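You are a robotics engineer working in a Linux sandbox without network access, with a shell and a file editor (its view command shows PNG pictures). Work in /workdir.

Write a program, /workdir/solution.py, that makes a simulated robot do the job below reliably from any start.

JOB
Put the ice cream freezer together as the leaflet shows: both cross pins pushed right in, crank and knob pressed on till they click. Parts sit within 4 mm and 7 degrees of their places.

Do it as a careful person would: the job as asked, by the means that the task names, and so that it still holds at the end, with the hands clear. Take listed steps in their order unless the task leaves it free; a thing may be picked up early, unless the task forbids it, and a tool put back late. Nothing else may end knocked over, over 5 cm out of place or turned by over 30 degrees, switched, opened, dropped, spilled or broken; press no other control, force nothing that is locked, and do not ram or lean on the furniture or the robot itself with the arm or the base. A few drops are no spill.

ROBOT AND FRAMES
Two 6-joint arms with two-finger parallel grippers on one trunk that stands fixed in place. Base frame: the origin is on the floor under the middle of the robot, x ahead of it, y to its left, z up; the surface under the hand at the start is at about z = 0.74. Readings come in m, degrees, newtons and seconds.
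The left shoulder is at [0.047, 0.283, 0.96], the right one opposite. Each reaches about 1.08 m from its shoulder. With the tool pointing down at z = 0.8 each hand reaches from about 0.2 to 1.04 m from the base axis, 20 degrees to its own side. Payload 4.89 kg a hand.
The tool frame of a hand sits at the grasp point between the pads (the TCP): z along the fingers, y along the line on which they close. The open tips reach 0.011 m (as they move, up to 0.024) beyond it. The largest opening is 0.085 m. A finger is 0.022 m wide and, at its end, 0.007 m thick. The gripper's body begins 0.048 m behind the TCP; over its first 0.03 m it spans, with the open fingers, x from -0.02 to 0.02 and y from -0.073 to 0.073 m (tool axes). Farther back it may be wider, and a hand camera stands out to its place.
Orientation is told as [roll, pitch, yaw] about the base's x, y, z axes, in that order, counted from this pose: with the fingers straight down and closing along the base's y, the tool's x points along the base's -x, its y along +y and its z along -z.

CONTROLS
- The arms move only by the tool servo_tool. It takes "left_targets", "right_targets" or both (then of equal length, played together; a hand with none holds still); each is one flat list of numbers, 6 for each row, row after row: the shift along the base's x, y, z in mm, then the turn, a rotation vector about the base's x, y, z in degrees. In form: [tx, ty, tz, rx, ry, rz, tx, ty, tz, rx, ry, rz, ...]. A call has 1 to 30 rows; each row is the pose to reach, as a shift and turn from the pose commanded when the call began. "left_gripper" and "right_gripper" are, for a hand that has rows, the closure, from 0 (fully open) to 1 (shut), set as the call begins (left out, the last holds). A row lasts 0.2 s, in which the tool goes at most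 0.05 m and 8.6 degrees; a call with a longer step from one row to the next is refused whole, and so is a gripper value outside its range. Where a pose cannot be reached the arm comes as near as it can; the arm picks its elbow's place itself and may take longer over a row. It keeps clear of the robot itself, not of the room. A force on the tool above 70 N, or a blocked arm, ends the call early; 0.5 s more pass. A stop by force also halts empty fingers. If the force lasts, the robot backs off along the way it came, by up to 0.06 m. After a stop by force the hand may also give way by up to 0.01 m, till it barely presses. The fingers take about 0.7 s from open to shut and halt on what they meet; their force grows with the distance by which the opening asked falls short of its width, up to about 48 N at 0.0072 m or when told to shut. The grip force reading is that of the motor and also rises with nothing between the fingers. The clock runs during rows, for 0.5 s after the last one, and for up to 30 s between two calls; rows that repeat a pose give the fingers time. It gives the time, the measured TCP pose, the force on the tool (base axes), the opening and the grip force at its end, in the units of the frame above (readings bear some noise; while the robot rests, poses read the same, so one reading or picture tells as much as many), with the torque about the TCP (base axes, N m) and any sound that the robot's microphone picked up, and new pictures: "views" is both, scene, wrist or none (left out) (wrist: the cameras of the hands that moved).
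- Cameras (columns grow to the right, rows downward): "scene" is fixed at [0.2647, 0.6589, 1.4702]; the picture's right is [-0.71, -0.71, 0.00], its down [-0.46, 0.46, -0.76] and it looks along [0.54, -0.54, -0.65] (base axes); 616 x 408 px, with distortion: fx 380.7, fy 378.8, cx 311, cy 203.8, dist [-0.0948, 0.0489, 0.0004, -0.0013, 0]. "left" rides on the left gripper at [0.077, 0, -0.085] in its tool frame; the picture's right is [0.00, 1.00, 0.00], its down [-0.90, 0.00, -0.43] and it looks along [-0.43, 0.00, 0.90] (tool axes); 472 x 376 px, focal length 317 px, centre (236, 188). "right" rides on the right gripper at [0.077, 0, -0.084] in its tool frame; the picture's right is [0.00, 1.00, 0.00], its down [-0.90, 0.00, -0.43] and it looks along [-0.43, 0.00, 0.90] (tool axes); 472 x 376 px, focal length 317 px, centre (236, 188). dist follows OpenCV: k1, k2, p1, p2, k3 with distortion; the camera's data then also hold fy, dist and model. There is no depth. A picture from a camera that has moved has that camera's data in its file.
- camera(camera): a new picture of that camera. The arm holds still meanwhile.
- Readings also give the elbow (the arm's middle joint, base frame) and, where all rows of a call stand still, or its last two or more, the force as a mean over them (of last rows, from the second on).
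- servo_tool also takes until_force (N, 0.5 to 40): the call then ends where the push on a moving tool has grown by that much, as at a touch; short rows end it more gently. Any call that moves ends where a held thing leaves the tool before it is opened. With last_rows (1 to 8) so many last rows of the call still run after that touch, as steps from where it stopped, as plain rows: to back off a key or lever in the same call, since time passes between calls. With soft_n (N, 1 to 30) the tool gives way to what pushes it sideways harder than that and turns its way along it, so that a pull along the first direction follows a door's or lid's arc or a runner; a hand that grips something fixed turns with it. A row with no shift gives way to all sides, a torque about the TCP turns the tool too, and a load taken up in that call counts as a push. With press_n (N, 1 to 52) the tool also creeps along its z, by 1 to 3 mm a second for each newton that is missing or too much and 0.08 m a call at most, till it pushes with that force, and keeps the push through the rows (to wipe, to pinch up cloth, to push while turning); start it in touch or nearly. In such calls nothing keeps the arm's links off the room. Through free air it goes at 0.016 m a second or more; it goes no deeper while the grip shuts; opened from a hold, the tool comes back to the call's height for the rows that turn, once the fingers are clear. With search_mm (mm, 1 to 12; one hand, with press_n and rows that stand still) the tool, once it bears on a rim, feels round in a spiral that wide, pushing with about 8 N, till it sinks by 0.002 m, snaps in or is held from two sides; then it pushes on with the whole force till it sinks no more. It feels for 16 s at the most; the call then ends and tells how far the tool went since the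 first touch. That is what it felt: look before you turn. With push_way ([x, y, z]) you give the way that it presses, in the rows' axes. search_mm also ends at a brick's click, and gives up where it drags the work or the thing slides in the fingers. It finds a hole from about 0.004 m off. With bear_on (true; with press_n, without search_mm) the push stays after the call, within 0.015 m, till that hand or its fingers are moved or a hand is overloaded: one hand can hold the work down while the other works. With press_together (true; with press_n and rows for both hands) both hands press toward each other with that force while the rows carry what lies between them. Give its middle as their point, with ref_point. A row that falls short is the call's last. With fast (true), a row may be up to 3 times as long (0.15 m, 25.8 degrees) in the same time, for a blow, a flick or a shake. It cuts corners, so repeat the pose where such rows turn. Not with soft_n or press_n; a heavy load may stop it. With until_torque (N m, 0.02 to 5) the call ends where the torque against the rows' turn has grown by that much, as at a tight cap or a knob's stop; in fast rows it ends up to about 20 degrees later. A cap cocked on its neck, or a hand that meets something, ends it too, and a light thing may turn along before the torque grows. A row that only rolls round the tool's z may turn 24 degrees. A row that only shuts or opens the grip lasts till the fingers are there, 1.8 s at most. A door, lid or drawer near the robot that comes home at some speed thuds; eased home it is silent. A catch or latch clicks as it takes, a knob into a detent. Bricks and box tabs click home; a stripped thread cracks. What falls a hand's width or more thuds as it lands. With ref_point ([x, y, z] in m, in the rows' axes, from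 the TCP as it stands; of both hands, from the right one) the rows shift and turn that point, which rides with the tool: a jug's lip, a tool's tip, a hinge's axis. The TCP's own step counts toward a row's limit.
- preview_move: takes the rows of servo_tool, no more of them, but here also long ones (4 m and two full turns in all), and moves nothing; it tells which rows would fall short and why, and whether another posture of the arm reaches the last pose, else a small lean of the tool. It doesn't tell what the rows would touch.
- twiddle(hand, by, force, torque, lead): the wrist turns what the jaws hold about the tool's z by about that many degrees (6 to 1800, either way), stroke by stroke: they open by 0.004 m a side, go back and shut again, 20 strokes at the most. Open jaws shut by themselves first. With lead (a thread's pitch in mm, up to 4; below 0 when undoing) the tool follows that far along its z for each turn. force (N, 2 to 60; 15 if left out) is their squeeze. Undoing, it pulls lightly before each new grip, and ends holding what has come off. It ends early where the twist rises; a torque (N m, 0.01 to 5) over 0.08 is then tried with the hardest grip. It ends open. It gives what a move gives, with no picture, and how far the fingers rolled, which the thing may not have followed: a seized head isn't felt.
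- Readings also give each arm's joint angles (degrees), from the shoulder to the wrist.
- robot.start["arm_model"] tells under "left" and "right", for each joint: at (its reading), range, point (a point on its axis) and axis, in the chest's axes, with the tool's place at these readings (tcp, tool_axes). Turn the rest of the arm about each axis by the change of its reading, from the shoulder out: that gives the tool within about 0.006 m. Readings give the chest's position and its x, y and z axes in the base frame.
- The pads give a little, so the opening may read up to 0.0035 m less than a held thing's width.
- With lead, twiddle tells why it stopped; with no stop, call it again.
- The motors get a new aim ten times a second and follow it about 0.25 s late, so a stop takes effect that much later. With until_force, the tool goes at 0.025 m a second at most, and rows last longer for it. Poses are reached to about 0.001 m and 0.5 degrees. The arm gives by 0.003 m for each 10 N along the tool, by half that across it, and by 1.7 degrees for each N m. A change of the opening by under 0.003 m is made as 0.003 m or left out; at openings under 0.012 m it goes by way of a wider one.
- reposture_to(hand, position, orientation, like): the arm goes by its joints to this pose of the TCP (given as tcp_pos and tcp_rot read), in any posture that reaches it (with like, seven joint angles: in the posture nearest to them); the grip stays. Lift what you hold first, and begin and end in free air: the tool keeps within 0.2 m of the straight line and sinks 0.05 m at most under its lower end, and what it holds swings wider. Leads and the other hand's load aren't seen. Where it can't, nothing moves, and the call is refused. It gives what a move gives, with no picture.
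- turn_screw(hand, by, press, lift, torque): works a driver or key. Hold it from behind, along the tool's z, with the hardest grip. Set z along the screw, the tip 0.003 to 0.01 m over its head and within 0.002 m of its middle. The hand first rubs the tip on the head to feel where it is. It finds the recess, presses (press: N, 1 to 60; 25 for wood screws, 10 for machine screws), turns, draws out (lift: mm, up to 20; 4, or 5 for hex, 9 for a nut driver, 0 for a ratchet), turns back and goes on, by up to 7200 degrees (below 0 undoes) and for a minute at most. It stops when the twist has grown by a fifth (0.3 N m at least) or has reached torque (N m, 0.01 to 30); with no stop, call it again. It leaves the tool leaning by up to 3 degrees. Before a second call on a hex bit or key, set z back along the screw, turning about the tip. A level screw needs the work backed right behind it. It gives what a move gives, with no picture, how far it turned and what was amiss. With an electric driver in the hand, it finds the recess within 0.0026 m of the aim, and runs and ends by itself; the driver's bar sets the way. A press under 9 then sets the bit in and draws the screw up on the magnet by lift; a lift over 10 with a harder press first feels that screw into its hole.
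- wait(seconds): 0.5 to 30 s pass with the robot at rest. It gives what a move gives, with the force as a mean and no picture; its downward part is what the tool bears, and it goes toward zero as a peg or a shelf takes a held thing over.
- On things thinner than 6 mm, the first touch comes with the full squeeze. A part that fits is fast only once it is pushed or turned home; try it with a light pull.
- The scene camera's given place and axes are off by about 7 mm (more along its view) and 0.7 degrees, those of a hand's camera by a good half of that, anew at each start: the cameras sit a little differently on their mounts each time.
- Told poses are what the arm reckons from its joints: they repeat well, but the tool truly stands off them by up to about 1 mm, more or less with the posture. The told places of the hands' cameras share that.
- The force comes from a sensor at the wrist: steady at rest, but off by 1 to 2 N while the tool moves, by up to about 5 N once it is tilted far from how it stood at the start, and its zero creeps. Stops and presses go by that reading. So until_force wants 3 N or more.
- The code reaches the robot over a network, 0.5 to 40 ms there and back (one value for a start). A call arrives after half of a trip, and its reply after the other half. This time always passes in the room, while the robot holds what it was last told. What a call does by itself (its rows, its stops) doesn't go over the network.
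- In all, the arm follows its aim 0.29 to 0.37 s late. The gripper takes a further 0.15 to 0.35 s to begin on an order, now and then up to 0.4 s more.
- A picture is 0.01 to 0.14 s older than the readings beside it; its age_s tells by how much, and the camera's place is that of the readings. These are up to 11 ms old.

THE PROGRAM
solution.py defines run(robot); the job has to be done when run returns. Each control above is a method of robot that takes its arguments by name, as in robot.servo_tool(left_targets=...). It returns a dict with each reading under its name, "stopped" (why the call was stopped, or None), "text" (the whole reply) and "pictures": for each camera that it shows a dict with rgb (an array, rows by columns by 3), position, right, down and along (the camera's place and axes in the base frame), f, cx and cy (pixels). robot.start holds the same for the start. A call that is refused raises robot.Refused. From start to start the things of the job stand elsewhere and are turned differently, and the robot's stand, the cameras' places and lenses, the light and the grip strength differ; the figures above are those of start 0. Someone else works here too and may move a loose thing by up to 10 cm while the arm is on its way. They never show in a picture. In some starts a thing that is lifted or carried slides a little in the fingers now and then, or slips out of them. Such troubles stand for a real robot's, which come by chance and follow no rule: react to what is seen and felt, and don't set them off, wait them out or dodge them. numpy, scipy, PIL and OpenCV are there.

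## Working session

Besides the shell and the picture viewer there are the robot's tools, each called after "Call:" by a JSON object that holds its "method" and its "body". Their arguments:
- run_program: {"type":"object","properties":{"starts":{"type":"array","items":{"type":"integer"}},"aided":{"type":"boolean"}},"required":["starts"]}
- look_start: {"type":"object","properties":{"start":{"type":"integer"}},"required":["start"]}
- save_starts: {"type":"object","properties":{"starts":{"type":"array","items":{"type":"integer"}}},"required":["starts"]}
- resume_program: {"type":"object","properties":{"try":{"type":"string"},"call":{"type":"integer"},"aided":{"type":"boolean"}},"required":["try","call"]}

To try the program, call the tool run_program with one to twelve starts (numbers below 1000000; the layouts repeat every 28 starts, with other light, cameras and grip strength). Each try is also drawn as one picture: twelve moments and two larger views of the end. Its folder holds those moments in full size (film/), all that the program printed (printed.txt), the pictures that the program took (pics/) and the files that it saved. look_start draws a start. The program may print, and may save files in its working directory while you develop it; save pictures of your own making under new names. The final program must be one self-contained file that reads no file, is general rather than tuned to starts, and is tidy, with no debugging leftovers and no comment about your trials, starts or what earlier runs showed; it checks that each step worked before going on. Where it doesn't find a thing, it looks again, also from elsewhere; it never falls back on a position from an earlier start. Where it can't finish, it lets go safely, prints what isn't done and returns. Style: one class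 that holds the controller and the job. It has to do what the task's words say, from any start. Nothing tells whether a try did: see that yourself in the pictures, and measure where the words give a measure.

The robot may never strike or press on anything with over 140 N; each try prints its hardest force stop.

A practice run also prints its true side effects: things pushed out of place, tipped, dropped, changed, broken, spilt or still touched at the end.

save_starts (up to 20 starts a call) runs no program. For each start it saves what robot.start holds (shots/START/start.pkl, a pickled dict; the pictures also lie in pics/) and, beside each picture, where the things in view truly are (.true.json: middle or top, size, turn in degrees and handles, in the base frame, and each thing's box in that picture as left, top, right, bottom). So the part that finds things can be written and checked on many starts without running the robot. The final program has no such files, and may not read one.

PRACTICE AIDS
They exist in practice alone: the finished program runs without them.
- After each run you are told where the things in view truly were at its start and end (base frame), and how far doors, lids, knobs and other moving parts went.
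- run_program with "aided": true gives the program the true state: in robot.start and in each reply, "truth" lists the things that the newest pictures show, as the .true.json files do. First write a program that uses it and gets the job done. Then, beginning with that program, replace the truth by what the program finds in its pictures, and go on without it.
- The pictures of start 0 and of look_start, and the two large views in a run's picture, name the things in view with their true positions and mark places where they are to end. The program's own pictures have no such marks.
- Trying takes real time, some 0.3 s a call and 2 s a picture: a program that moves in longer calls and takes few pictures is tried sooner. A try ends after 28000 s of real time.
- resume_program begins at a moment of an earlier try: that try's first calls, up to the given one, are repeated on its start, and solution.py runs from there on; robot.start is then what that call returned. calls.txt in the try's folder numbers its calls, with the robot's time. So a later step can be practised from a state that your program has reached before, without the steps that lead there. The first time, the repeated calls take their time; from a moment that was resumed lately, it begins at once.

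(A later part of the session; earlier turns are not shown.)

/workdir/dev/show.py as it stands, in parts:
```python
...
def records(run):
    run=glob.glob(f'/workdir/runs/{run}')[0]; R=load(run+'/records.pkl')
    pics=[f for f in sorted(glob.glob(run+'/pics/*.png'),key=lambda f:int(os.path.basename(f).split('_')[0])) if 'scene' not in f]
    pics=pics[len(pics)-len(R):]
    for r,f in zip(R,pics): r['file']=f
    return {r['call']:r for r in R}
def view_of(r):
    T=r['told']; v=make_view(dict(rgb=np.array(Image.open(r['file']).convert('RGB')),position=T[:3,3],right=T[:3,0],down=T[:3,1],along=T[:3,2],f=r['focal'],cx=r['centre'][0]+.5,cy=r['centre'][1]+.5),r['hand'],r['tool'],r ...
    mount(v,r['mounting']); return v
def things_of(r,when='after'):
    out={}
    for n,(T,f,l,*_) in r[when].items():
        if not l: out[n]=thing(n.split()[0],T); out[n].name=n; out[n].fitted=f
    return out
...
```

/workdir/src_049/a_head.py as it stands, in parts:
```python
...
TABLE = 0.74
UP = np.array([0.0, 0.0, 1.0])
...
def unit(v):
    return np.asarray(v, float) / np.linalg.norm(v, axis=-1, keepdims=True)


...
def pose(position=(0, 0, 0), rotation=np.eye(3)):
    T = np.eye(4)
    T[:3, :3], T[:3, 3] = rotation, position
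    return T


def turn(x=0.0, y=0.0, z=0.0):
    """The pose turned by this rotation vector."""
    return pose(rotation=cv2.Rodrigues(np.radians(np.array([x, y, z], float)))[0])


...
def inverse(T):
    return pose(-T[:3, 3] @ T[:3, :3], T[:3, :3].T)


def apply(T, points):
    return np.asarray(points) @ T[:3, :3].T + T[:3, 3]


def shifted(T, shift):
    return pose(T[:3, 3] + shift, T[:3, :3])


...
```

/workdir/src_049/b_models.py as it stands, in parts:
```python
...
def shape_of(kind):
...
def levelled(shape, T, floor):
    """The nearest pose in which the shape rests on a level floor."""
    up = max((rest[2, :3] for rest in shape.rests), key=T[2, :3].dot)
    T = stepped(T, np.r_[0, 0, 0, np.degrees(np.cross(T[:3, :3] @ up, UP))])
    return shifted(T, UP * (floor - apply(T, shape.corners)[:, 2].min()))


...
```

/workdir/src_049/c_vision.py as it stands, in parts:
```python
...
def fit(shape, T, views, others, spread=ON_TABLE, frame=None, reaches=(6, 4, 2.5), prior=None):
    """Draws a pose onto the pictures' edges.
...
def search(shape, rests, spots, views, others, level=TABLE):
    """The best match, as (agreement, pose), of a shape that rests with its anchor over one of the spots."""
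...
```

View /workdir/dev/v.png

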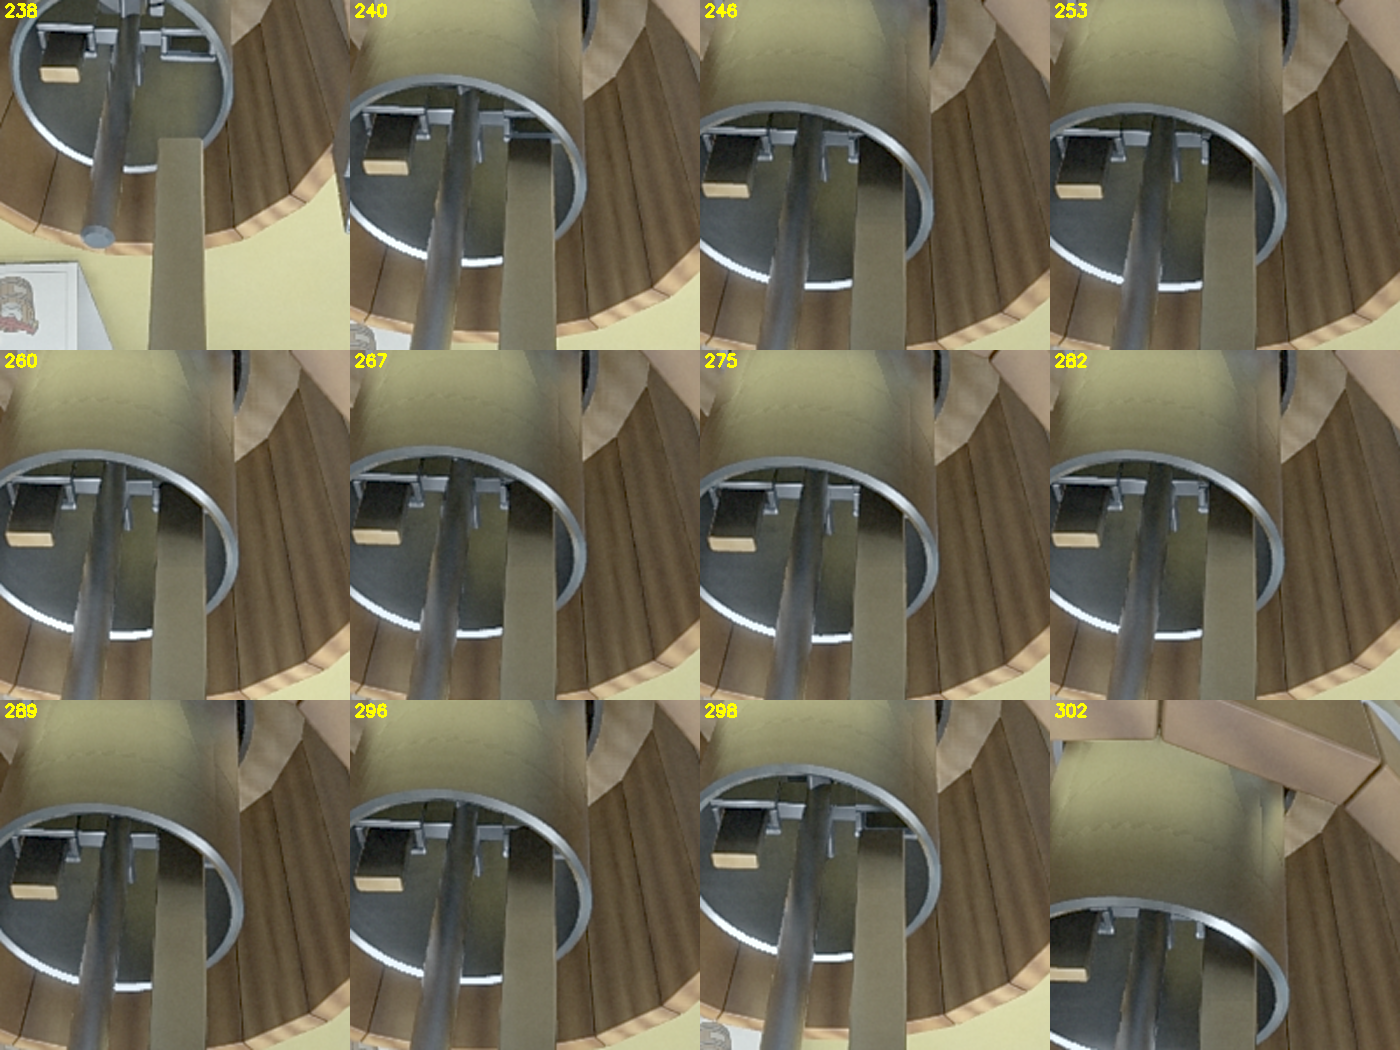

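```bash
cd /workdir && cat > dev/cmap.py <<'E'
import sys,glob
r=sys.argv[1]; calls=[l.split()[0] for l in open(f'/workdir/runs/{r}/calls.txt') if 'camera' in l]
pics=sorted(int(f.split('/')[-1].split('_')[0]) for f in glob.glob(f'/workdir/runs/{r}/pics/*.png')); pics=[p for p in pics if p]
lo,hi=map(int,sys.argv[2:4]); print(len(calls),len(pics),' '.join(f'{p}=c{c}' for p,c in zip(pics,calls) if lo<=p<=hi))
E
python dev/cmap.py 049_start124 200 305
cat > solution.py <<'E'
def run(robot):
    r = robot.camera(camera='left')
    for t in r['truth']:
        if any(k in t['name'] for k in ('dasher', 'paddle', 'can', 'tub')): print(t)
    w = robot.wait(seconds=0.5)
    print(w['left_tcp_pos'], w['left_tcp_rot'], w['left_width'])
E
```

```text
114 114 201=c170 206=c174 209=c177 211=c179 215=c182 217=c184 220=c187 223=c190 225=c192 230=c196 233=c199 235=c201 238=c204 240=c206 246=c211 248=c213 253=c218 255=c220 260=c225 262=c227 267=c232 269=c234 275=c239 277=c241 282=c246 284=c248 289=c253 291=c255 296=c260 298=c262 302=c265 305=c268
```

Call:
{"method": "resume_program", "body": {"try": "049_start124", "call": 206, "aided": true}}

```text
start 124: the program ran to its end; ended at 427 s after 2 calls; force stops 0; side effects: freezer slat0 is still touched; picture: runs/051_start124/film.png
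truly, at the start (base frame, m): ice cream freezer tub middle [0.961, 0.065, 0.828], turned 105.0 degrees; cream can middle [0.697, 0.036, 0.798], turned 81.0 degrees; freezer dasher middle [0.775, -0.075, 0.831], turned -51.0 degrees; beech paddle middle [0.901, 0.329, 0.804], turned -75.0 degrees; beech paddle middle [0.955, 0.344, 0.804], turned -75.0 degrees; can lid middle [0.766, 0.19, 0.756], turned -81.0 degrees; crank frame middle [0.802, -0.357, 0.752], turned -7.0 degrees; cross pin middle [0.787, 0.003, 0.748], turned 95.0 degrees; cross pin middle [0.744, -0.279, 0.748], turned 91.0 degrees; freezer crank middle [0.847, -0.225, 0.752], turned -33.0 degrees; crank knob middle [0.655, -0.359, 0.753], turned 27.0 degrees
truly, at the end (base frame, m): ice cream freezer tub middle [0.722, -0.04, 0.828], turned -90.0 degrees; cream can middle [0.722, -0.041, 0.812], turned 60.0 degrees; freezer dasher middle [0.721, -0.041, 0.849], turned -91.0 degrees; beech paddle middle [0.718, -0.018, 0.903], turned -91.0 degrees; beech paddle middle [0.72, -0.065, 0.813], turned -91.0 degrees; can lid middle [0.766, 0.19, 0.756], turned -81.0 degrees; crank frame middle [0.802, -0.357, 0.752], turned -7.0 degrees; cross pin middle [0.646, 0.18, 0.748], turned 120.0 degrees; cross pin middle [0.744, -0.279, 0.748], turned 91.0 degrees; freezer crank middle [0.847, -0.225, 0.752], turned -33.0 degrees; crank knob middle [0.655, -0.359, 0.753], turned 27.0 degrees
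{'name': 'ice cream freezer tub', 'centre': [0.722, -0.04, 0.828], 'size': [0.208, 0.175, 0.176], 'yaw': -90.0, 'tilt': 0, 'foot_top_z': [0.74, 0.916]}
{'name': 'cream can', 'centre': [0.722, -0.041, 0.812], 'size': [0.078, 0.078, 0.116], 'yaw': 60.0, 'tilt': 0, 'foot_top_z': [0.754, 0.87]}
{'name': 'freezer dasher', 'centre': [0.721, -0.041, 0.849], 'size': [0.068, 0.068, 0.182], 'yaw': -91.0, 'tilt': 0, 'foot_top_z': [0.758, 0.94]}
{'name': 'beech paddle', 'centre': [0.718, -0.018, 0.903], 'size': [0.014, 0.006, 0.1], 'yaw': -91.0, 'tilt': 2, 'foot_top_z': [0.852, 0.953]}
{'name': 'beech paddle', 'centre': [0.72, -0.065, 0.813], 'size': [0.014, 0.006, 0.1], 'yaw': -91.0, 'tilt': 1, 'foot_top_z': [0.763, 0.863]}
{'name': 'can lid', 'centre': [0.766, 0.19, 0.756], 'size': [0.085, 0.085, 0.032], 'yaw': -81.0, 'tilt': 0, 'foot_top_z': [0.74, 0.772]}
[0.7083, -0.0159, 0.9611] [-1.8, -30.3, 0.1] 0.0139
```

```bash
cd /workdir && awk '/===== install dasher/{p=1} p' runs/050_start124/log.txt | grep -vE "^   \[" | cut -c1-160 | head -80
```

```text
143 ===== install dasher call 143 cpu 65.45
143 plan dasher 0 0.03 right <719 -495 915 lean0 yaw-0> <720 -40 933 lean0 yaw0>
146 track dasher 0.90 1.00 [0.6 -0.4 0.0 0.1 -0.1 -0.2] | err [0.7 -0.9 -0.0] y-90 t0 z740
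150 track dasher 0.85 1.00 [-0.5 0.1 -0.0 -0.0 0.0 0.2] | err [0.2 -0.8 -0.0] y-90 t0 z740
150 track dasher 0.87 2.01 [0.2 -0.1 0.0 -0.0 -0.1 -0.1] | err [0.5 -0.9 -0.1] y-90 t0 z740
152 closed 10.00 9.80
153 gripped 0.83 [-0.3 0.5 -0.0 0.2 0.0 0.0]
155 load dasher 0.83 | err [-0.1 0.3 0.0] y-90 t0 z770
157 load dasher 0.81 | err [0.0 0.3 -0.2] y-90 t0 z903
157 track tub 0.83 0.86 [0.5 0.1 -0.3 -0.0 0.0 0.2] | err [0.0 -0.1 -0.3] y-90 t0 z740
157 track can 0.92 0.81 [-0.3 -0.1 0.0 -0.0 0.0 0.4] | err [0.1 -0.6 0.1] y68 t0 z754
159 load dasher 0.82 | err [0.6 -0.1 -0.0] y-90 t0 z879
159 track tub 0.89 0.85 [0.1 -0.2 -0.2 -0.0 -0.0 -0.0] | err [0.1 -0.2 -0.5] y-90 t0 z740
159 track can 0.91 0.73 [0.1 0.4 -0.0 -0.0 0.0 -0.5] | err [0.2 -0.3 -0.1] y68 t0 z754
163 load dasher 0.79 | err [0.1 0.2 -0.2] y-90 t0 z758
163 track tub 0.77 0.65 [-0.2 0.7 -0.1 0.0 -0.0 0.0] | err [-0.1 0.5 -0.5] y-90 t0 z740
163 track can 0.93 0.76 [0.0 -0.3 -0.1 -0.0 0.2 -0.2] | err [0.2 0.0 -0.3] y68 t0 z754
163 insert dasher 0.49
166 track tub 0.86 0.82 [0.1 -0.3 -0.1 -0.0 0.0 0.0] | err [-0.0 0.2 -0.7] y-90 t0 z740
166 seated dasher 0.85 0.85 1.76 | err [-0.4 -0.2 1.0] y-89 t0 z758
166 track dasher 0.85 0.85 [-0.0 -0.0 0.0 -0.0 -0.0 -0.0] | err [-0.4 -0.2 1.0] y-89 t0 z758
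166 align dasher 0.13
166 ===== install paddle 1 call 166 cpu 69.51
166 plan paddle 1 0 2.03 left <947 340 862 lean30 yaw15> <711 -64 873 lean30 yaw0>
170 track paddle 1 1.00 0.79 [-0.8 -0.3 0.7 -0.4 -0.2 -1.2] | err [-0.7 -1.0 -0.0] y-75 t0 z754
174 track paddle 1 1.00 0.55 [0.6 0.5 -0.0 0.0 -0.0 1.9] | err [-0.1 -0.5 -0.0] y-75 t0 z754
174 track paddle 1 0.99 1.34 [-0.3 -0.2 0.1 -0.0 -0.0 -0.9] | err [-0.4 -0.7 0.0] y-75 t0 z754
176 closed 13.90 14.00
177 gripped 0.95 [2.2 0.6 0.1 0.0 -0.0 -0.8]
179 load paddle 1 0.94 | err [1.7 -0.3 -0.5] y-75 t0 z784
182 load paddle 1 0.62 | err [2.0 -0.7 -0.2] y-88 t1 z900
182 track tub 0.87 0.48 [-1.0 -0.2 1.1 0.2 0.1 0.1] | err [-0.7 -0.5 0.3] y-90 t0 z740
182 track dasher 0.79 0.54 [0.0 -0.1 -0.1 0.0 -0.2 0.2] | err [-1.3 -0.6 2.0] y-89 t0 z758
184 load paddle 1 0.52 | err [1.3 -0.1 -0.0] y-88 t2 z852
184 track tub 0.90 0.49 [0.0 -0.2 -0.3 -0.1 -0.0 0.1] | err [-0.8 -0.4 0.1] y-90 t0 z740
184 track dasher 0.83 0.34 [0.1 -0.0 -0.1 0.0 -0.0 0.2] | err [-1.3 -0.7 1.6] y-89 t0 z758
189 load paddle 1 0.57 | err [2.0 -0.2 -0.2] y-88 t2 z842
189 track tub 0.91 0.46 [0.0 0.1 0.3 -0.0 -0.0 -0.1] | err [-0.8 -0.2 0.4] y-90 t0 z740
189 track dasher 0.87 0.29 [0.2 -0.2 -0.1 -0.0 -0.0 0.4] | err [-1.0 -0.7 1.7] y-89 t0 z758
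189 insert paddle 1 77.20
191 load paddle 1 0.56 | err [1.9 -0.3 -0.1] y-88 t2 z852
191 track tub 0.89 0.48 [0.2 -0.1 0.0 0.1 -0.0 0.2] | err [-0.7 -0.4 0.4] y-90 t0 z740
191 track dasher 0.81 0.34 [-0.0 0.1 -0.1 0.0 -0.0 -0.4] | err [-0.9 -0.7 1.6] y-89 t0 z758
194 load paddle 1 0.54 | err [1.2 -0.5 -0.5] y-88 t2 z814
194 track tub 0.88 0.43 [-0.1 0.1 0.1 -0.1 -0.0 -0.1] | err [-0.9 -0.1 0.6] y-90 t0 z740
194 track dasher 0.92 0.17 [-0.1 -0.1 -0.0 0.0 0.0 0.5] | err [-1.1 -0.7 1.7] y-89 t0 z758
194 insert paddle 1 48.86
197 track tub 0.90 0.69 [0.1 -0.2 -0.2 0.1 0.1 -0.2] | err [-0.4 -0.6 0.2] y-90 t0 z740
197 seated paddle 1 1.00 0.50 -0.78 | err [-0.6 -0.7 0.7] y-89 t1 z763
197 track dasher 0.92 0.23 [0.0 0.3 -0.0 -0.0 -0.0 0.5] | err [-0.9 -0.7 1.5] y-89 t0 z758
197 align dasher 1.58
197 ===== install paddle 2 call 197 cpu 74.17
197 plan paddle 2 0 1.74 left <892 326 862 lean30 yaw15> <709 -19 873 lean30 yaw2>
199 track paddle 2 0.99 0.79 [-0.1 -0.1 0.6 -0.4 -0.2 0.3] | err [-0.2 -0.1 0.0] y-75 t0 z754
203 track paddle 2 0.99 0.79 [0.3 0.2 -0.0 0.0 0.0 0.5] | err [0.0 0.1 -0.0] y-75 t0 z754
203 track paddle 2 1.00 1.57 [-0.2 -0.1 0.1 -0.0 0.0 -0.7] | err [-0.2 -0.0 0.1] y-75 t0 z754
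205 closed 13.90 14.00
206 gripped 0.97 [0.9 -0.0 0.1 -0.1 0.0 0.0]
208 load paddle 2 0.96 | err [0.6 0.6 -0.5] y-75 t0 z784
211 load paddle 2 0.79 | err [0.8 -0.8 -0.2] y-88 t2 z900
211 track tub 0.86 0.48 [-0.5 0.2 0.1 0.0 0.0 0.0] | err [-0.8 -0.4 0.3] y-90 t0 z740
211 track dasher 0.81 0.51 [0.1 0.1 -0.1 -0.0 -0.1 -1.0] | err [-1.2 -0.3 1.5] y-89 t0 z758
213 load paddle 2 0.65 | err [0.7 -0.1 0.3] y-89 t1 z851
213 track tub 0.89 0.46 [0.0 -0.0 0.1 -0.1 -0.0 -0.3] | err [-0.8 -0.2 0.4] y-90 t0 z740
213 track dasher 0.80 0.30 [0.1 0.2 -0.1 0.0 -0.0 0.1] | err [-1.1 -0.2 1.4] y-89 t0 z758
216 load paddle 2 0.56 | err [0.5 -0.1 0.3] y-89 t2 z813
216 track tub 0.87 0.41 [0.4 0.3 0.1 0.1 -0.1 0.0] | err [-0.7 -0.3 0.5] y-90 t0 z740
216 track dasher 0.87 0.13 [-0.1 0.2 -0.0 -0.0 0.0 1.6] | err [-0.8 0.3 1.4] y-87 t0 z758
216 insert paddle 2 49.02
219 track tub 0.89 0.67 [-0.2 -0.3 -0.3 -0.1 0.1 0.2] | err [-0.6 -0.3 0.2] y-90 t0 z740
219 seated paddle 2 1.00 0.56 -0.61 | err [-0.2 -0.6 0.5] y-88 t0 z763
219 track dasher 0.89 0.20 [0.1 0.1 -0.0 0.0 -0.0 -0.7] | err [-0.9 0.1 1.1] y-88 t0 z758
219 align dasher 1.62
219 ===== install lid call 219 cpu 76.97
```

```bash
cd /workdir && python - <<'E'
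import glob,re,numpy as np
# error of held paddle minus error of dasher at first insertion picture, and strokes needed
rows=[]
for f in sorted(glob.glob('runs/0[3-5]*/log.txt')):
    if int(f.split('/')[1][:3])<34: continue
    L=[l for l in open(f) if not l.startswith('   [')]
    for i,l in enumerate(L):
        m=re.search(r'===== install (paddle \d)',l)
        if not m: continue
        blk=[]
        for l2 in L[i+1:]:
            if '=====' in l2: break
            blk.append(l2)
        ins=[k for k,x in enumerate(blk) if ' insert ' in x]
        if not ins: continue
        pre=blk[:ins[0]]
        g=lambda key:[np.array(list(map(float,re.search(r'err \[(.*?)\]',x).group(1).split()))) for x in pre if key in x and 'err' in x]
        p,d=g('load paddle'),g('track dasher')
        if len(p)<2 or len(d)<2: continue
        rows.append((f.split('/')[1],m.group(1),len(ins),p[-2]-d[-2],p[-2],d[-2]))
E=np.array([r[3] for r in rows]); print(len(rows),E.mean(0).round(2),E.std(0).round(2))
import collections; print(collections.Counter(r[2] for r in rows))
for r in rows:
    if r[2]>1 or abs(r[3][0])>2: print(*r)
E
```

```text
91 [-0.29  0.07 -0.48] [1.22 0.49 1.61]
Counter({1: 89, 19: 1, 2: 1})
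034_start68 paddle 2 1 [ 2.2 -0.2 -1.1] [ 1.5 -1.   0.7] [-0.7 -0.8  1.8]
040_start89 paddle 1 1 [-3.6  0.5  0.8] [-2.1  0.6 -0.2] [ 1.5  0.1 -1. ]
040_start89 paddle 2 1 [-2.5  0.5  0.8] [-1.7  0.6 -0. ] [ 0.8  0.1 -0.8]
042_start98 paddle 1 1 [-2.4 -0.2  1. ] [-2.5 -0.4  0.3] [-0.1 -0.2 -0.7]
043_start107 paddle 2 1 [-2.6  0.8  0.4] [-2.1  0.3  0.6] [ 0.5 -0.5  0.2]
045_start111 paddle 2 19 [5.6 0.2 0.2] [ 5.1  0.3 -0.2] [-0.5  0.1 -0.4]
050_start124 paddle 1 2 [ 2.6  0.6 -1.6] [ 1.3 -0.1 -0. ] [-1.3 -0.7  1.6]
```

```bash
cd /workdir && cat dev/show.py dev/lib.py; cat dev/pd.py | head -40; grep -c . runs/045_start111/log.txt; awk '/===== install paddle 2/{p=1} /===== install lid/{p=0} p' runs/045_start111/log.txt | grep -E "plan|gripped|load|insert|!!!|track paddle" | cut -c1-150 | head -44
```

```text
# show.py RUN call [call...] [after|before|raw] [crop=NAME:size] [sc=2] [cols=2] : overlays
from lib import *
def records(run):
    run=glob.glob(f'/workdir/runs/{run}')[0]; R=load(run+'/records.pkl')
    pics=[f for f in sorted(glob.glob(run+'/pics/*.png'),key=lambda f:int(os.path.basename(f).split('_')[0])) if 'scene' not in f]
    pics=pics[len(pics)-len(R):]
    for r,f in zip(R,pics): r['file']=f
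    return {r['call']:r for r in R}
def view_of(r):
    T=r['told']; v=make_view(dict(rgb=np.array(Image.open(r['file']).convert('RGB')),position=T[:3,3],right=T[:3,0],down=T[:3,1],along=T[:3,2],f=r['focal'],cx=r['centre'][0]+.5,cy=r['centre'][1]+.5),r['hand'],r['tool'],r['opening'])
    mount(v,r['mounting']); return v
def things_of(r,when='after'):
    out={}
    for n,(T,f,l,*_) in r[when].items():
        if not l: out[n]=thing(n.split()[0],T); out[n].name=n; out[n].fitted=f
    return out
if __name__=='__main__':
    R=records(sys.argv[1]); o=dict(x.split('=') for x in sys.argv[2:] if '=' in x); ims=[]
    for c in [x for x in sys.argv[2:] if '=' not in x]:
        mode='raw' if c.endswith('r') else 'before' if c.endswith('b') else 'after'
        r=R[int(c.rstrip('rb'))]; v=view_of(r); th=things_of(r,'after' if mode=='raw' else mode); crop=None; L=list(th.values())
        if 'crop' in o:
            n,size=o['crop'].replace('_',' ').split(':'); L.sort(key=lambda t:t.name!=n); crop=(int(size),int(size))
        ims.append(overlay(v,L,float(o.get('sc',1.4)),crop,float(o.get('gamma',0.8)),mode!='raw'))
    montage(ims,min(len(ims),int(o.get('cols',2))))
import pickle,time,sys,glob,os
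for _f in sorted(glob.glob('/workdir/src/[a-d]_*.py')): exec(compile(open(_f).read(),_f,'exec'))
from PIL import Image
np.set_printoptions(precision=3,suppress=True,linewidth=170)
def load(f): return pickle.load(open(f,'rb'))
def mkview(d):
    v=make_view(d['pic'],d['hand'],pose(*d['pose']),d.get('width',0.0853)); mount(v,np.eye(4)); return v
def truth(D):
    T={}
    for d in D:
        for t in d['truth']: T[t['name'].split()[-1],tuple(t['centre'])]=t
    return T
def truepose(kind,t):
    c=np.array(t['centre']); y=t['yaw']
    if kind=='pin': R=turn(z=y+180)@turn(x=90); return [shifted(R,np.r_[c[:2],0.7483]-R[:3,2]*0.009)]
    if kind=='crank':
        if t['tilt']<5: R=turn(z=y); return [shifted(R,np.r_[(c-apply(R,[0.032,0,0]))[:2],0.74])]
        return [shifted(R,np.r_[(c-apply(R,[0.032,0,0.0165]))[:2],0.7527]) for R in (turn(z=y)@turn(y=1.5)@turn(x=a) for a in (90,-90))]
    if kind=='knob' and t['tilt']>5: return [None]
    if kind=='leaflet': R=turn(z=y); return [shifted(R,np.r_[(c-apply(R,[0,0.077,0]))[:2],0.74])]
    return [shifted(turn(z=y),np.r_[c[:2],0.754 if kind=='paddle' else 0.74])]
def overlay(view,things,sc=2,crop=None,gamma=1,draw=True):
    im=cv2.resize(np.uint8(255*(view.rgb/255)**gamma),None,fx=sc,fy=sc,interpolation=cv2.INTER_CUBIC); U=[]
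    for t in things:
        e,o,s=samples(view,t.shape,t.pose,[q for q in things if q is not t]) if not getattr(t,'own',0) else in_sight(t.shape,apply(inverse(t.pose),view.camera[:3,3]))
        uv=project(view,apply(t.pose,t.shape.edge[e])); U.append(uv)
        for u,v in uv:
            if draw and abs(u)<2000 and abs(v)<2000: cv2.circle(im,(int(((u+.5)*sc-.5)*16),int(((v+.5)*sc-.5)*16)),10,(0,255,255),-1,cv2.LINE_AA,4)
    if crop:
        U=U[0]; c=np.clip((U.min(0)+U.max(0))/2 if len(U) else [236,188],np.array(crop)/2,np.array([472,376])-np.array(crop)/2); x,y=((c-np.array(crop)/2)*sc).astype(int)
        im=im[y:y+int(crop[1]*sc),x:x+int(crop[0]*sc)]
    return im[::-1,::-1].copy()
def montage(ims,cols=2,out='/workdir/dev/v.png'):
    ims=[Image.open(f) if isinstance(f,str) else Image.fromarray(f) for f in ims]
    w,h=max(i.size[0] for i in ims),max(i.size[1] for i in ims)
    M=Image.new('RGB',(w*cols,h*((len(ims)+cols-1)//cols)))
    for i,im in enumerate(ims): M.paste(im,((i%cols)*w,(i//cols)*h))
    M.save(out)
def thing(kind,T): return SimpleNamespace(kind=kind,shape=shape_of(kind),pose=T)
def grid_old(x0,x1,y0,y1,s): return np.array(list(product(np.arange(x0,x1,s),np.arange(y0,y1,s))))
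from show import *
import re
cases=[('034_start75',174,'paddle 2'),('034_start75',182,'paddle 2'),('034_start75',191,'paddle 2'),('028_start48',300,'paddle 1')]
for run in sorted(glob.glob('/workdir/runs/03[24]_*')):
    for l in open(run+'/log.txt'):
        m=re.match(r'(\d+) seated (paddle \d) (\S+)',l)
        if m and float(m[3])<0.75 and 'start75' not in run: cases.append((os.path.basename(run),int(m[1]),m[2]))
for run,c,name in cases:
    r=records(run)[c]; v=view_of(r); th=things_of(r,'after'); t=th[name]; oth=[o for o in th.values() if o is not t]
    side=-1 if name.endswith('1') else 1
    seat=th['dasher'].pose@mm(23.2*side,0,5)
    s=[]
    for shape in (shape_of('paddle ends'),t.shape):
        sp=np.array([1,1,2.2,.1,.1,3])
        T=fit(shape_of('paddle ends'),seat,[v],oth,sp)
        s+= [agreement(shape,T,[v],oth), agreement(shape,t.pose,[v],oth)]
    print(run,c,name,np.round(s,2).tolist(), difference(T,seat).round(1))
797
135 plan paddle 2 0 1.73 left <856 361 863 lean30 yaw2> <709 32 871 lean30 yaw1>
137 track paddle 2 0.99 0.79 [-0.4 0.1 0.2 0.3 0.1 -0.4] | err [-1.3 -0.6 -0.0] y-88 t0 z754
140 track paddle 2 0.98 0.79 [0.4 -0.2 0.0 -0.0 0.0 -0.1] | err [-1.0 -0.7 -0.0] y-88 t0 z754
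140 track paddle 2 0.99 1.57 [-0.2 0.1 0.1 0.0 0.0 -0.0] | err [-1.2 -0.7 0.1] y-88 t0 z754
143 gripped 0.98 [-0.1 0.4 0.0 0.3 0.0 0.8]
145 load paddle 2 0.98 | err [-1.0 -0.6 0.5] y-88 t0 z784
147 !!!! RuntimeError('the paddle 2 slipped out')
156 plan paddle 2 0 6.47 left <790 179 766 lean50 yaw78> <696 32 865 lean40 yaw1>
159 track paddle 2 0.96 1.00 [0.2 0.5 0.0 -0.0 -0.1 0.8] | err [-1.0 0.5 -0.0] y-12 t90 z740
162 track paddle 2 0.87 1.00 [-0.2 0.2 -0.1 -0.0 0.0 -0.6] | err [-0.8 0.5 -0.1] y-12 t90 z740
162 track paddle 2 0.92 2.00 [0.4 -0.1 -0.0 0.0 -0.0 0.5] | err [-0.8 0.5 -0.2] y-12 t90 z740
165 gripped 0.96 [-0.5 0.0 -1.0 0.6 -0.1 -0.3]
167 load paddle 2 0.78 0.92 [-0.5 0.0 -10.9 0.0 6.7 0.5] | err [-0.5 -0.5 -7.2] y-11 t90 z770
170 load paddle 2 0.90 | err [4.9 0.5 -0.4] y-89 t172 z898
172 load paddle 2 0.85 | err [5.1 0.3 -0.2] y-89 t172 z850
177 load paddle 2 0.95 | err [6.3 0.3 -0.2] y-89 t172 z832
177 insert paddle 2 69.38
179 load paddle 2 0.93 | err [6.0 0.1 -0.9] y-89 t173 z851
184 load paddle 2 0.93 | err [6.7 -0.7 -1.0] y-88 t173 z832
184 insert paddle 2 68.72
186 load paddle 2 0.92 | err [6.2 -0.6 -0.5] y-88 t173 z850
191 load paddle 2 0.89 | err [5.7 -0.1 -0.7] y-88 t173 z832
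191 insert paddle 2 68.93
193 load paddle 2 0.88 | err [6.6 -0.4 -0.4] y-88 t173 z850
198 load paddle 2 0.92 | err [6.6 -0.8 -0.2] y-87 t173 z831
198 insert paddle 2 68.44
200 load paddle 2 0.89 | err [6.5 -0.4 -0.5] y-87 t174 z850
205 load paddle 2 0.93 | err [6.9 -0.5 -0.8] y-85 t173 z842
205 insert paddle 2 79.01
207 load paddle 2 0.95 | err [6.7 -0.3 -0.7] y-85 t173 z850
212 load paddle 2 0.90 | err [6.0 0.0 -0.8] y-85 t173 z832
212 insert paddle 2 69.11
214 load paddle 2 0.91 | err [5.9 0.2 -0.9] y-85 t173 z850
219 load paddle 2 0.85 | err [6.3 0.0 -0.4] y-87 t172 z832
219 insert paddle 2 69.40
221 load paddle 2 0.83 | err [6.4 0.4 -0.9] y-87 t172 z850
226 load paddle 2 0.93 | err [6.5 -0.5 -0.7] y-87 t174 z831
226 insert paddle 2 68.18
228 load paddle 2 0.91 | err [6.4 -0.1 -0.6] y-87 t174 z850
233 load paddle 2 0.94 | err [7.3 -0.4 -1.0] y-88 t174 z842
233 insert paddle 2 78.84
235 !!!! RuntimeError('the paddle 2 does not go in')
238 load paddle 2 0.91 1.00 [-0.4 0.2 -6.2 0.1 3.5 -0.3] | err [-1.5 -0.7 -12.0] y-12 t96 z772
242 track paddle 2 0.93 1.00 [0.6 2.3 -0.1 -0.0 -0.0 0.8] | err [-0.8 -0.1 -0.1] y-11 t90 z740
```

```bash
cd /workdir/dev && cat > pf.py <<'E'
from show import *
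import re
from multiprocessing import Pool
def cases():
    out=[]
    for f in sorted(glob.glob('/workdir/runs/0[2-5]*/log.txt')):
        run=f.split('/')[-2]
        if int(run[:3])<28: continue
        L=[l for l in open(f) if not l.startswith('   [')]
        for i,l in enumerate(L):
            m=re.search(r'===== install (paddle \d)',l)
            if not m: continue
            blk=[]
            for l2 in L[i+1:]:
                blk.append(l2)
                if '=====' in l2 or ' insert ' in l2: break
            if ' insert ' not in blk[-1] or any('!!!!' in x for x in blk) or 'err' not in ''.join(blk): continue
            g=[int(x.split()[0]) for x in blk if ' gripped ' in x]; ld=[int(x.split()[0]) for x in blk if ' load ' in x]
            if len(g)==1 and len(ld)==4: out.append((run,m[1],g[0],ld))
    return out
def true_of(r,kind,near):
    c=[q for q in r['truth'] if q['name'].split()[-1]==kind]
    return min(c,key=lambda q:np.linalg.norm(q['centre']-near)) if c else None
def one(case):
    run,name,g,(l,f,a,e)=case
    try: R=records(run)
    except Exception: return None
    sh=shape_of('paddle'); ds=shape_of('dasher'); side=-1 if name.endswith('1') else 1
    pre=R[g]['before'][name][0]
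    # true pose in hand: vertical in the holder, centre averaged over pictures
    cs=[]
    for c in (g,l,f,a):
        T=R[c]['after'][name][0]; q=true_of(R[c],'paddle',apply(T,sh.middle))
        if q is None: return None
        cs.append(apply(inverse(R[c]['tool']),q['centre']))
    q=true_of(R[g],'paddle',apply(pre,sh.middle)); rot=inverse(R[g]['tool'])@turn(z=q['yaw'])
    if np.ptp(cs,axis=0).max()>0.003: return None
    true_in=pose(np.mean(cs[2:],0)-apply(pose(rotation=rot[:3,:3]),sh.middle),rot[:3,:3])
    tool=R[a]['tool']; foot=lambda H:1000*(tool@H-tool@true_in)[:3,3]
    res={}
    H0=inverse(tool)@R[a]['after'][name][0]; res['now']=foot(H0)
    Hp=inverse(R[g]['tool'])@pre; Hp[1,3]=H0[1,3]; res['pre']=foot(Hp)
    def refit(c,H,spread):
        v=view_of(R[c]); th=things_of(R[c]); oth=[t for n,t in th.items() if n!=name]; T=v.tool@H
        closing=v.tool[:3,1]; lv=unit(np.cross(closing,UP)); fr=pose(apply(T,[0,0,0.093]),np.stack([lv,closing,np.cross(lv,closing)],1))
        return inverse(v.tool)@fit(sh,T,[v],oth,np.array(spread),fr,(9,5,2.5))
    for tag,H in (('n',H0),('p',Hp)):
        res[tag+'lift']=foot(refit(l,H,[.3,.1,4,.1,2,.1])); res[tag+'free']=foot(refit(f,H,[.3,.1,4,.1,2,.1])); res[tag+'free0']=foot(refit(f,H,[.3,.1,.3,.1,2,.1]))
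    # socket
    qd=[true_of(R[c],'dasher',np.zeros(3)) for c in (f,a)]
    if None in qd: return None
    D=R[a]['after']['dasher'][0]; yaw=qd[1]['yaw']; Dt=shifted(turn(z=yaw),np.r_[qd[1]['centre'][:2],0.758])
    if Dt[:3,0]@D[:3,0]<0: Dt=Dt@turn(z=180)
    sock=lambda T:1000*(apply(T,[0.0232*side,0,0.084])-apply(Dt,[0.0232*side,0,0.084]))
    res['Dnow']=sock(D)
    for tag,cs in (('Dfree',[f]),('Daim',[a]),('Dboth',[f,a])):
        vs=[view_of(R[c]) for c in cs]; th=things_of(R[cs[-1]]); oth=[t for n,t in th.items() if n!='dasher']
        P=levelled(ds,D,0.758); res[tag]=sock(fit(ds,P,vs,oth,np.array([1,1,.02,.02,.02,3]),reaches=(5,2.5)))
    return case,res
if __name__=='__main__':
    out=[o for o in Pool(4).map(one,cases()) if o]; pickle.dump(out,open('pf.pkl','wb')); print(len(out))
    keys=list(out[0][1]); A={k:np.array([o[1][k] for o in out]) for k in keys}
    for k in keys: print(k.ljust(7),A[k].mean(0).round(2),A[k].std(0).round(2))
    for k in keys:
        if k[0]!='D': print(k.ljust(7),'  '.join(f"{d} {(A[k]-A[d])[:,0].mean():+.2f}±{(A[k]-A[d])[:,0].std():.2f} max{abs(A[k]-A[d])[:,0].max():.1f}" for d in keys if d[0]=='D'))
E
nproc; OMP_NUM_THREADS=1 timeout 560 python pf.py
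```

```text
2Traceback (most recent call last):
  File "/workdir/dev/pf.py", line 61, in <module>
    out=[o for o in Pool(4).map(one,cases()) if o]; pickle.dump(out,open('pf.pkl','wb')); print(len(out))
                                    ~~~~~^^
  File "/workdir/dev/pf.py", line 17, in cases
    if ' insert ' not in blk[-1] or any('!!!!' in x for x in blk) or 'err' not in ''.join(blk): continue
                         ~~~^^^^
IndexError: list index out of range
```

```bash
cd /workdir/dev && sed -i "s/if ' insert ' not in blk\[-1\]/if not blk or ' insert ' not in blk[-1]/; s/Pool(4)/Pool(2)/" pf.py && OMP_NUM_THREADS=1 timeout 560 python pf.py
```

```text
136
now     [-0.67  0.02 -0.07] [1.   0.48 0.76]
pre     [-0.75  0.02  0.06] [0.64 0.49 0.5 ]
nlift   [1.83 0.02 0.06] [2.63 0.5  1.01]
nfree   [ 0.68  0.09 -0.09] [0.61 0.49 0.96]
nfree0  [ 0.69  0.1  -0.05] [0.63 0.49 0.75]
plift   [1.81 0.   0.04] [2.59 0.49 0.83]
pfree   [ 0.65  0.08 -0.02] [0.63 0.48 0.64]
pfree0  [0.66 0.08 0.02] [0.62 0.48 0.48]
Dnow    [-0.23 -0.01  0.27] [0.68 0.55 0.66]
Dfree   [-0.13  0.02 -0.  ] [0.6  0.51 0.  ]
Daim    [-0.  0. -0.] [0.67 0.53 0.  ]
Dboth   [-0.07  0.   -0.  ] [0.62 0.52 0.  ]
now     Dnow -0.44±1.12 max3.7  Dfree -0.54±0.90 max2.8  Daim -0.67±0.82 max3.0  Dboth -0.60±0.87 max2.8
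pre     Dnow -0.53±0.74 max3.0  Dfree -0.62±0.50 max1.7  Daim -0.75±0.51 max2.1  Dboth -0.68±0.49 max1.8
nlift   Dnow +2.06±2.61 max9.2  Dfree +1.96±2.58 max9.0  Daim +1.83±2.56 max8.7  Dboth +1.90±2.57 max8.8
nfree   Dnow +0.91±0.70 max2.7  Dfree +0.81±0.52 max2.3  Daim +0.68±0.53 max2.0  Dboth +0.75±0.51 max2.1
nfree0  Dnow +0.91±0.70 max2.6  Dfree +0.82±0.52 max2.3  Daim +0.69±0.54 max2.0  Dboth +0.76±0.51 max2.1
plift   Dnow +2.04±2.59 max9.2  Dfree +1.95±2.56 max8.9  Daim +1.81±2.54 max8.7  Dboth +1.88±2.55 max8.8
pfree   Dnow +0.88±0.70 max2.6  Dfree +0.79±0.57 max2.3  Daim +0.65±0.60 max2.0  Dboth +0.72±0.57 max2.2
pfree0  Dnow +0.89±0.69 max2.6  Dfree +0.80±0.56 max2.3  Daim +0.66±0.59 max2.0  Dboth +0.73±0.56 max2.2
```

```bash
cd /workdir && cat > dev/rel.py <<'E'
import glob,re,numpy as np,collections,sys
np.set_printoptions(precision=2,suppress=True)
lo=int(sys.argv[1]) if len(sys.argv)>1 else 34
base={'can':'tub','dasher':'can','paddle':'dasher','lid':'dasher','frame':'dasher','pin':'tub','crank':'frame','knob':'crank'}
rows=collections.defaultdict(list)
for f in sorted(glob.glob('runs/0*/log.txt')):
    if int(f.split('/')[1][:3])<lo: continue
    L=[l for l in open(f) if not l.startswith('   [')]
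    for i,l in enumerate(L):
        m=re.search(r'===== install (\w+)',l)
        if not m: continue
        blk=[]
        for l2 in L[i+1:]:
            if '=====' in l2: break
            blk.append(l2)
        ins=[k for k,x in enumerate(blk) if ' insert ' in x]
        if not ins: continue
        pre=blk[:ins[0]]
        g=lambda key:[np.array(list(map(float,re.search(r'err \[(.*?)\]',x).group(1).split()))) for x in pre if key in x and 'err' in x]
        p,d=g('load '+m[1]),g('track '+base[m[1]])
        if len(p)<2 or len(d)<2: continue
        rows[m[1]].append((f.split('/')[1],len(ins),p[-2]-d[-2],p[-2],d[-2]))
for k,R in rows.items():
    print(k,len(R),dict(collections.Counter(r[1] for r in R)))
    for j,t in ((2,'rel '),(3,'held'),(4,'base')):
        E=np.array([r[j] for r in R]); print('   ',t,E.mean(0),E.std(0))
    for r in R:
        if r[1]>2: print('      ',*r)
E
python dev/rel.py
```

```text
can 45 {1: 45}
    rel  [ 0.13 -0.19  0.41] [0.47 0.54 0.32]
    held [ 0.13 -0.2   0.09] [0.56 0.7  0.53]
    base [-0.   -0.01 -0.32] [0.47 0.63 0.39]
dasher 45 {1: 43, 3: 1, 5: 1}
    rel  [-0.05 -0.12  0.29] [0.54 0.6  1.05]
    held [-0.43 -0.09  0.39] [0.72 0.77 0.98]
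    base [-0.38  0.03  0.1 ] [0.65 0.74 0.4 ]
       040_start94 3 [0.1 0.4 0.5] [-2.1 -0.2  0.4] [-2.2 -0.6 -0.1]
       043_start109 5 [-0.6 -1.   6.4] [-2.2 -1.9  6.2] [-1.6 -0.9 -0.2]
paddle 91 {1: 89, 19: 1, 2: 1}
    rel  [-0.29  0.07 -0.48] [1.22 0.49 1.61]
    held [-0.49  0.01 -0.19] [1.17 0.56 1.5 ]
    base [-0.2  -0.07  0.29] [0.67 0.63 0.61]
       045_start111 19 [5.6 0.2 0.2] [ 5.1  0.3 -0.2] [-0.5  0.1 -0.4]
lid 43 {1: 43}
    rel  [ 0.51 -0.12 -1.29] [1.   0.69 0.74]
    held [ 0.4  -0.15 -0.94] [0.78 0.71 0.64]
    base [-0.12 -0.04  0.35] [0.65 0.67 0.51]
frame 42 {1: 42}
    rel  [-0.13  0.1   0.41] [0.78 0.75 0.6 ]
    held [ 0.07 -0.46  0.46] [0.89 0.83 0.61]
    base [ 0.2  -0.56  0.05] [0.9  0.87 0.47]
pin 92 {1: 75, 10: 1, 2: 9, 5: 2, 3: 4, 7: 1}
    rel  [-0.02  0.16  0.44] [0.53 0.57 0.46]
    held [0.02 0.12 0.26] [0.72 0.67 0.43]
    base [ 0.03 -0.04 -0.18] [0.71 0.67 0.19]
       034_start68 10 [-0.4  0.4  2.6] [ 1.  -0.2  2. ] [ 1.4 -0.6 -0.6]
       040_start93 5 [-0.3  0.3  1.1] [-1.1 -0.4  0.9] [-0.8 -0.7 -0.2]
       040_start94 3 [-0.2  0.6  0.6] [0.2 1.1 0.4] [ 0.4  0.5 -0.2]
       045_start110 3 [ 0.1 -0.1  0.5] [ 0.4 -0.5  0.4] [ 0.3 -0.4 -0.1]
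       045_start111 3 [0.  0.3 0.6] [0.4 1.8 0.1] [ 0.4  1.5 -0.5]
       045_start115 7 [-0.6  0.4  0.8] [-0.1 -0.1  0.7] [ 0.5 -0.5 -0.1]
       045_start115 5 [-0.5  1.   1.1] [-0.   1.5  0.9] [ 0.5  0.5 -0.2]
       045_start116 3 [-0.1  0.3  0.2] [-0.1 -0.   0.1] [-0.  -0.3 -0.1]
crank 43 {1: 42, 2: 1}
    rel  [ 0.02  0.05 -0.86] [0.75 0.6  0.73]
    held [ 0.17 -0.16  0.07] [1.1  0.75 0.78]
    base [ 0.16 -0.21  0.93] [0.84 0.88 0.61]
knob 41 {1: 27, 2: 6, 3: 4, 4: 1, 5: 2, 14: 1}
    rel  [-0.27 -0.09  0.27] [0.62 0.38 0.47]
    held [-0.32 -0.19  0.41] [0.58 0.52 0.49]
    base [-0.05 -0.1   0.14] [0.68 0.5  0.39]
       034_start73 3 [0.2 0.3 0.4] [-1.4  0.8  0. ] [-1.6  0.5 -0.4]
       039_start80 3 [-0.5 -0.3 -0.1] [-0.2 -0.2 -0.1] [ 0.3  0.1 -0. ]
       040_start88 4 [-0.6  0.3 -0.1] [-1.1  0.8  0.2] [-0.5  0.5  0.3]
       040_start94 5 [0.1 0.2 0.2] [ 0.7 -0.   0.5] [ 0.6 -0.2  0.3]
       042_start98 3 [-0.2  0.2 -0.5] [-0.8  0.1 -0.1] [-0.6 -0.1  0.4]
       045_start112 14 [-0.7  0.1  0.8] [ 0.  -0.7  0.6] [ 0.7 -0.8 -0.2]
       045_start115 5 [-0.9 -0.4 -0.4] [ 0.  -0.6 -0.2] [ 0.9 -0.2  0.2]
       045_start117 3 [-1.  -0.5  0.4] [ 0.3 -0.7  0.5] [ 1.3 -0.2  0.1]
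```

```bash
cd /workdir/dev && cat > pg.py <<'E'
from show import *
import re,collections
from multiprocessing import Pool
BASE={'dasher':'can','paddle':'dasher','lid':'dasher','frame':'dasher','crank':'frame','knob':'crank'}
H={'can':14,'dasher':18,'frame':158,'crank':182.5}
def cases():
    out=[]
    for f in sorted(glob.glob('/workdir/runs/0[2-5]*/log.txt')):
        run=f.split('/')[-2]
        if int(run[:3])<30: continue
        L=[l for l in open(f) if not l.startswith('   [')]
        for i,l in enumerate(L):
            m=re.search(r'===== install (\w+( \d)?) call',l)
            if not m or m[1].split()[0] not in BASE: continue
            blk=[]
            for l2 in L[i+1:]:
                blk.append(l2)
                if '=====' in l2 or ' insert ' in l2: break
            if not blk or ' insert ' not in blk[-1] or 'err' not in ''.join(blk): continue
            ld=[int(x.split()[0]) for x in blk if ' load ' in x]
            out.append((run,m[1],ld[-3],ld[-2]))
    return out
def err(r,kind,T):
    c=apply(T,shape_of(kind).corners); c=(c.min(0)+c.max(0))/2
    Q=[q for q in r['truth'] if q['name'].split()[-1]==kind]
    return 1000*(c-min(Q,key=lambda q:np.linalg.norm(q['centre']-c))['centre'])
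def one(case):
    run,name,f,a=case; kind=name.split()[0]; b=BASE[kind]; sh=shape_of(b)
    try:
        R=records(run); res={'held':err(R[a],kind,R[a]['after'][name][0]),'now':err(R[a],b,R[a]['after'][b][0])}
        V={c:view_of(R[c]) for c in (f,a)}
        for tag,z,sp in (('abs',0,.2),('tub',1,.2),('abs0',0,.02)):
            T=R[f]['before'][b][0]
            for c in (f,a):
                th=things_of(R[c]); oth=[t for n,t in th.items() if n!=b]
                T=fit(sh,levelled(sh,T,(th['tub'].pose[2,3] if z else TABLE)+H[b]/1000),[V[c]],oth,np.array([1,1,sp,sp/2,sp/2,3]),reaches=(5,2.5))
            res[tag]=err(R[a],b,T)
        return kind,res
    except Exception as e: return None
if __name__=='__main__':
    out=[o for o in Pool(2).map(one,cases()) if o]
    for kind in BASE:
        A={k:np.array([o[1][k] for o in out if o[0]==kind]) for k in out[0][1]}; ok=abs(A['held']).max(1)<4; print(kind,ok.sum())
        for k in list(A)[1:]: E=(A['held']-A[k])[ok]; print('   ',k.ljust(5),E.mean(0).round(2),E.std(0).round(2),abs(E).max(0).round(1))
E
OMP_NUM_THREADS=1 timeout 570 python pg.py
```

```text
dasher 54
    now   [-0.04 -0.08  0.14] [0.53 0.55 0.54] [1.4 1.3 1.4]
    abs   [-0.17 -0.02  0.19] [0.5  0.56 0.51] [1.4 1.2 1.8]
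    tub   [-0.19 -0.01  0.37] [0.5  0.55 0.53] [1.5 1.2 1.7]
    abs0  [-0.2  -0.02  0.19] [0.5  0.55 0.51] [1.4 1.2 1.8]
paddle 107
    now   [-0.35  0.04 -0.31] [1.05 0.47 0.74] [3.6 1.2 3.4]
    abs   [-0.49  0.    0.02] [0.85 0.43 0.54] [2.6 1.1 3.7]
    tub   [-0.62 -0.01  0.21] [1.04 0.44 0.64] [3.3 1.2 4.1]
    abs0  [-0.47 -0.01 -0.  ] [0.79 0.42 0.55] [2.5 1.  3.5]
lid 52
    now   [ 0.52 -0.15 -1.3 ] [0.95 0.68 0.7 ] [3.1 1.6 2.8]
    abs   [ 0.48 -0.21 -0.94] [0.91 0.67 0.6 ] [2.9 2.1 1.9]
    tub   [ 0.44 -0.17 -0.8 ] [0.92 0.67 0.53] [2.9 2.1 1.6]
    abs0  [ 0.5  -0.23 -0.94] [0.91 0.67 0.6 ] [3.  2.2 1.9]
frame 51
    now   [-0.2   0.08  0.43] [0.77 0.73 0.58] [1.9 2.3 1.6]
    abs   [ 0.12 -0.31  0.51] [1.16 1.25 0.62] [3.  2.7 2. ]
    tub   [ 0.11 -0.31  0.89] [1.16 1.25 0.4 ] [3.  2.7 1.5]
    abs0  [ 0.12 -0.32  0.51] [1.16 1.24 0.62] [3.  2.7 2. ]
crank 51
    now   [ 0.04  0.07 -0.86] [0.7  0.59 0.71] [1.9 1.4 2.7]
    abs   [ 0.04 -0.24  0.02] [0.69 0.52 0.75] [1.8 1.3 1.8]
    tub   [ 0.04 -0.33  0.3 ] [0.69 0.48 0.61] [1.8 1.4 2.1]
    abs0  [ 0.04 -0.26  0.06] [0.69 0.52 0.79] [1.8 1.3 1.9]
knob 49
    now   [-0.28 -0.11  0.25] [0.61 0.38 0.44] [1.7 0.9 1.2]
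    abs   [-0.34 -0.18  0.27] [0.69 0.52 0.45] [3.1 2.6 1.3]
    tub   [-0.44 -0.24  0.53] [0.7  0.51 0.41] [3.  2.7 1.3]
    abs0  [-0.4  -0.2   0.39] [0.68 0.49 0.48] [2.8 2.1 1.5]
```

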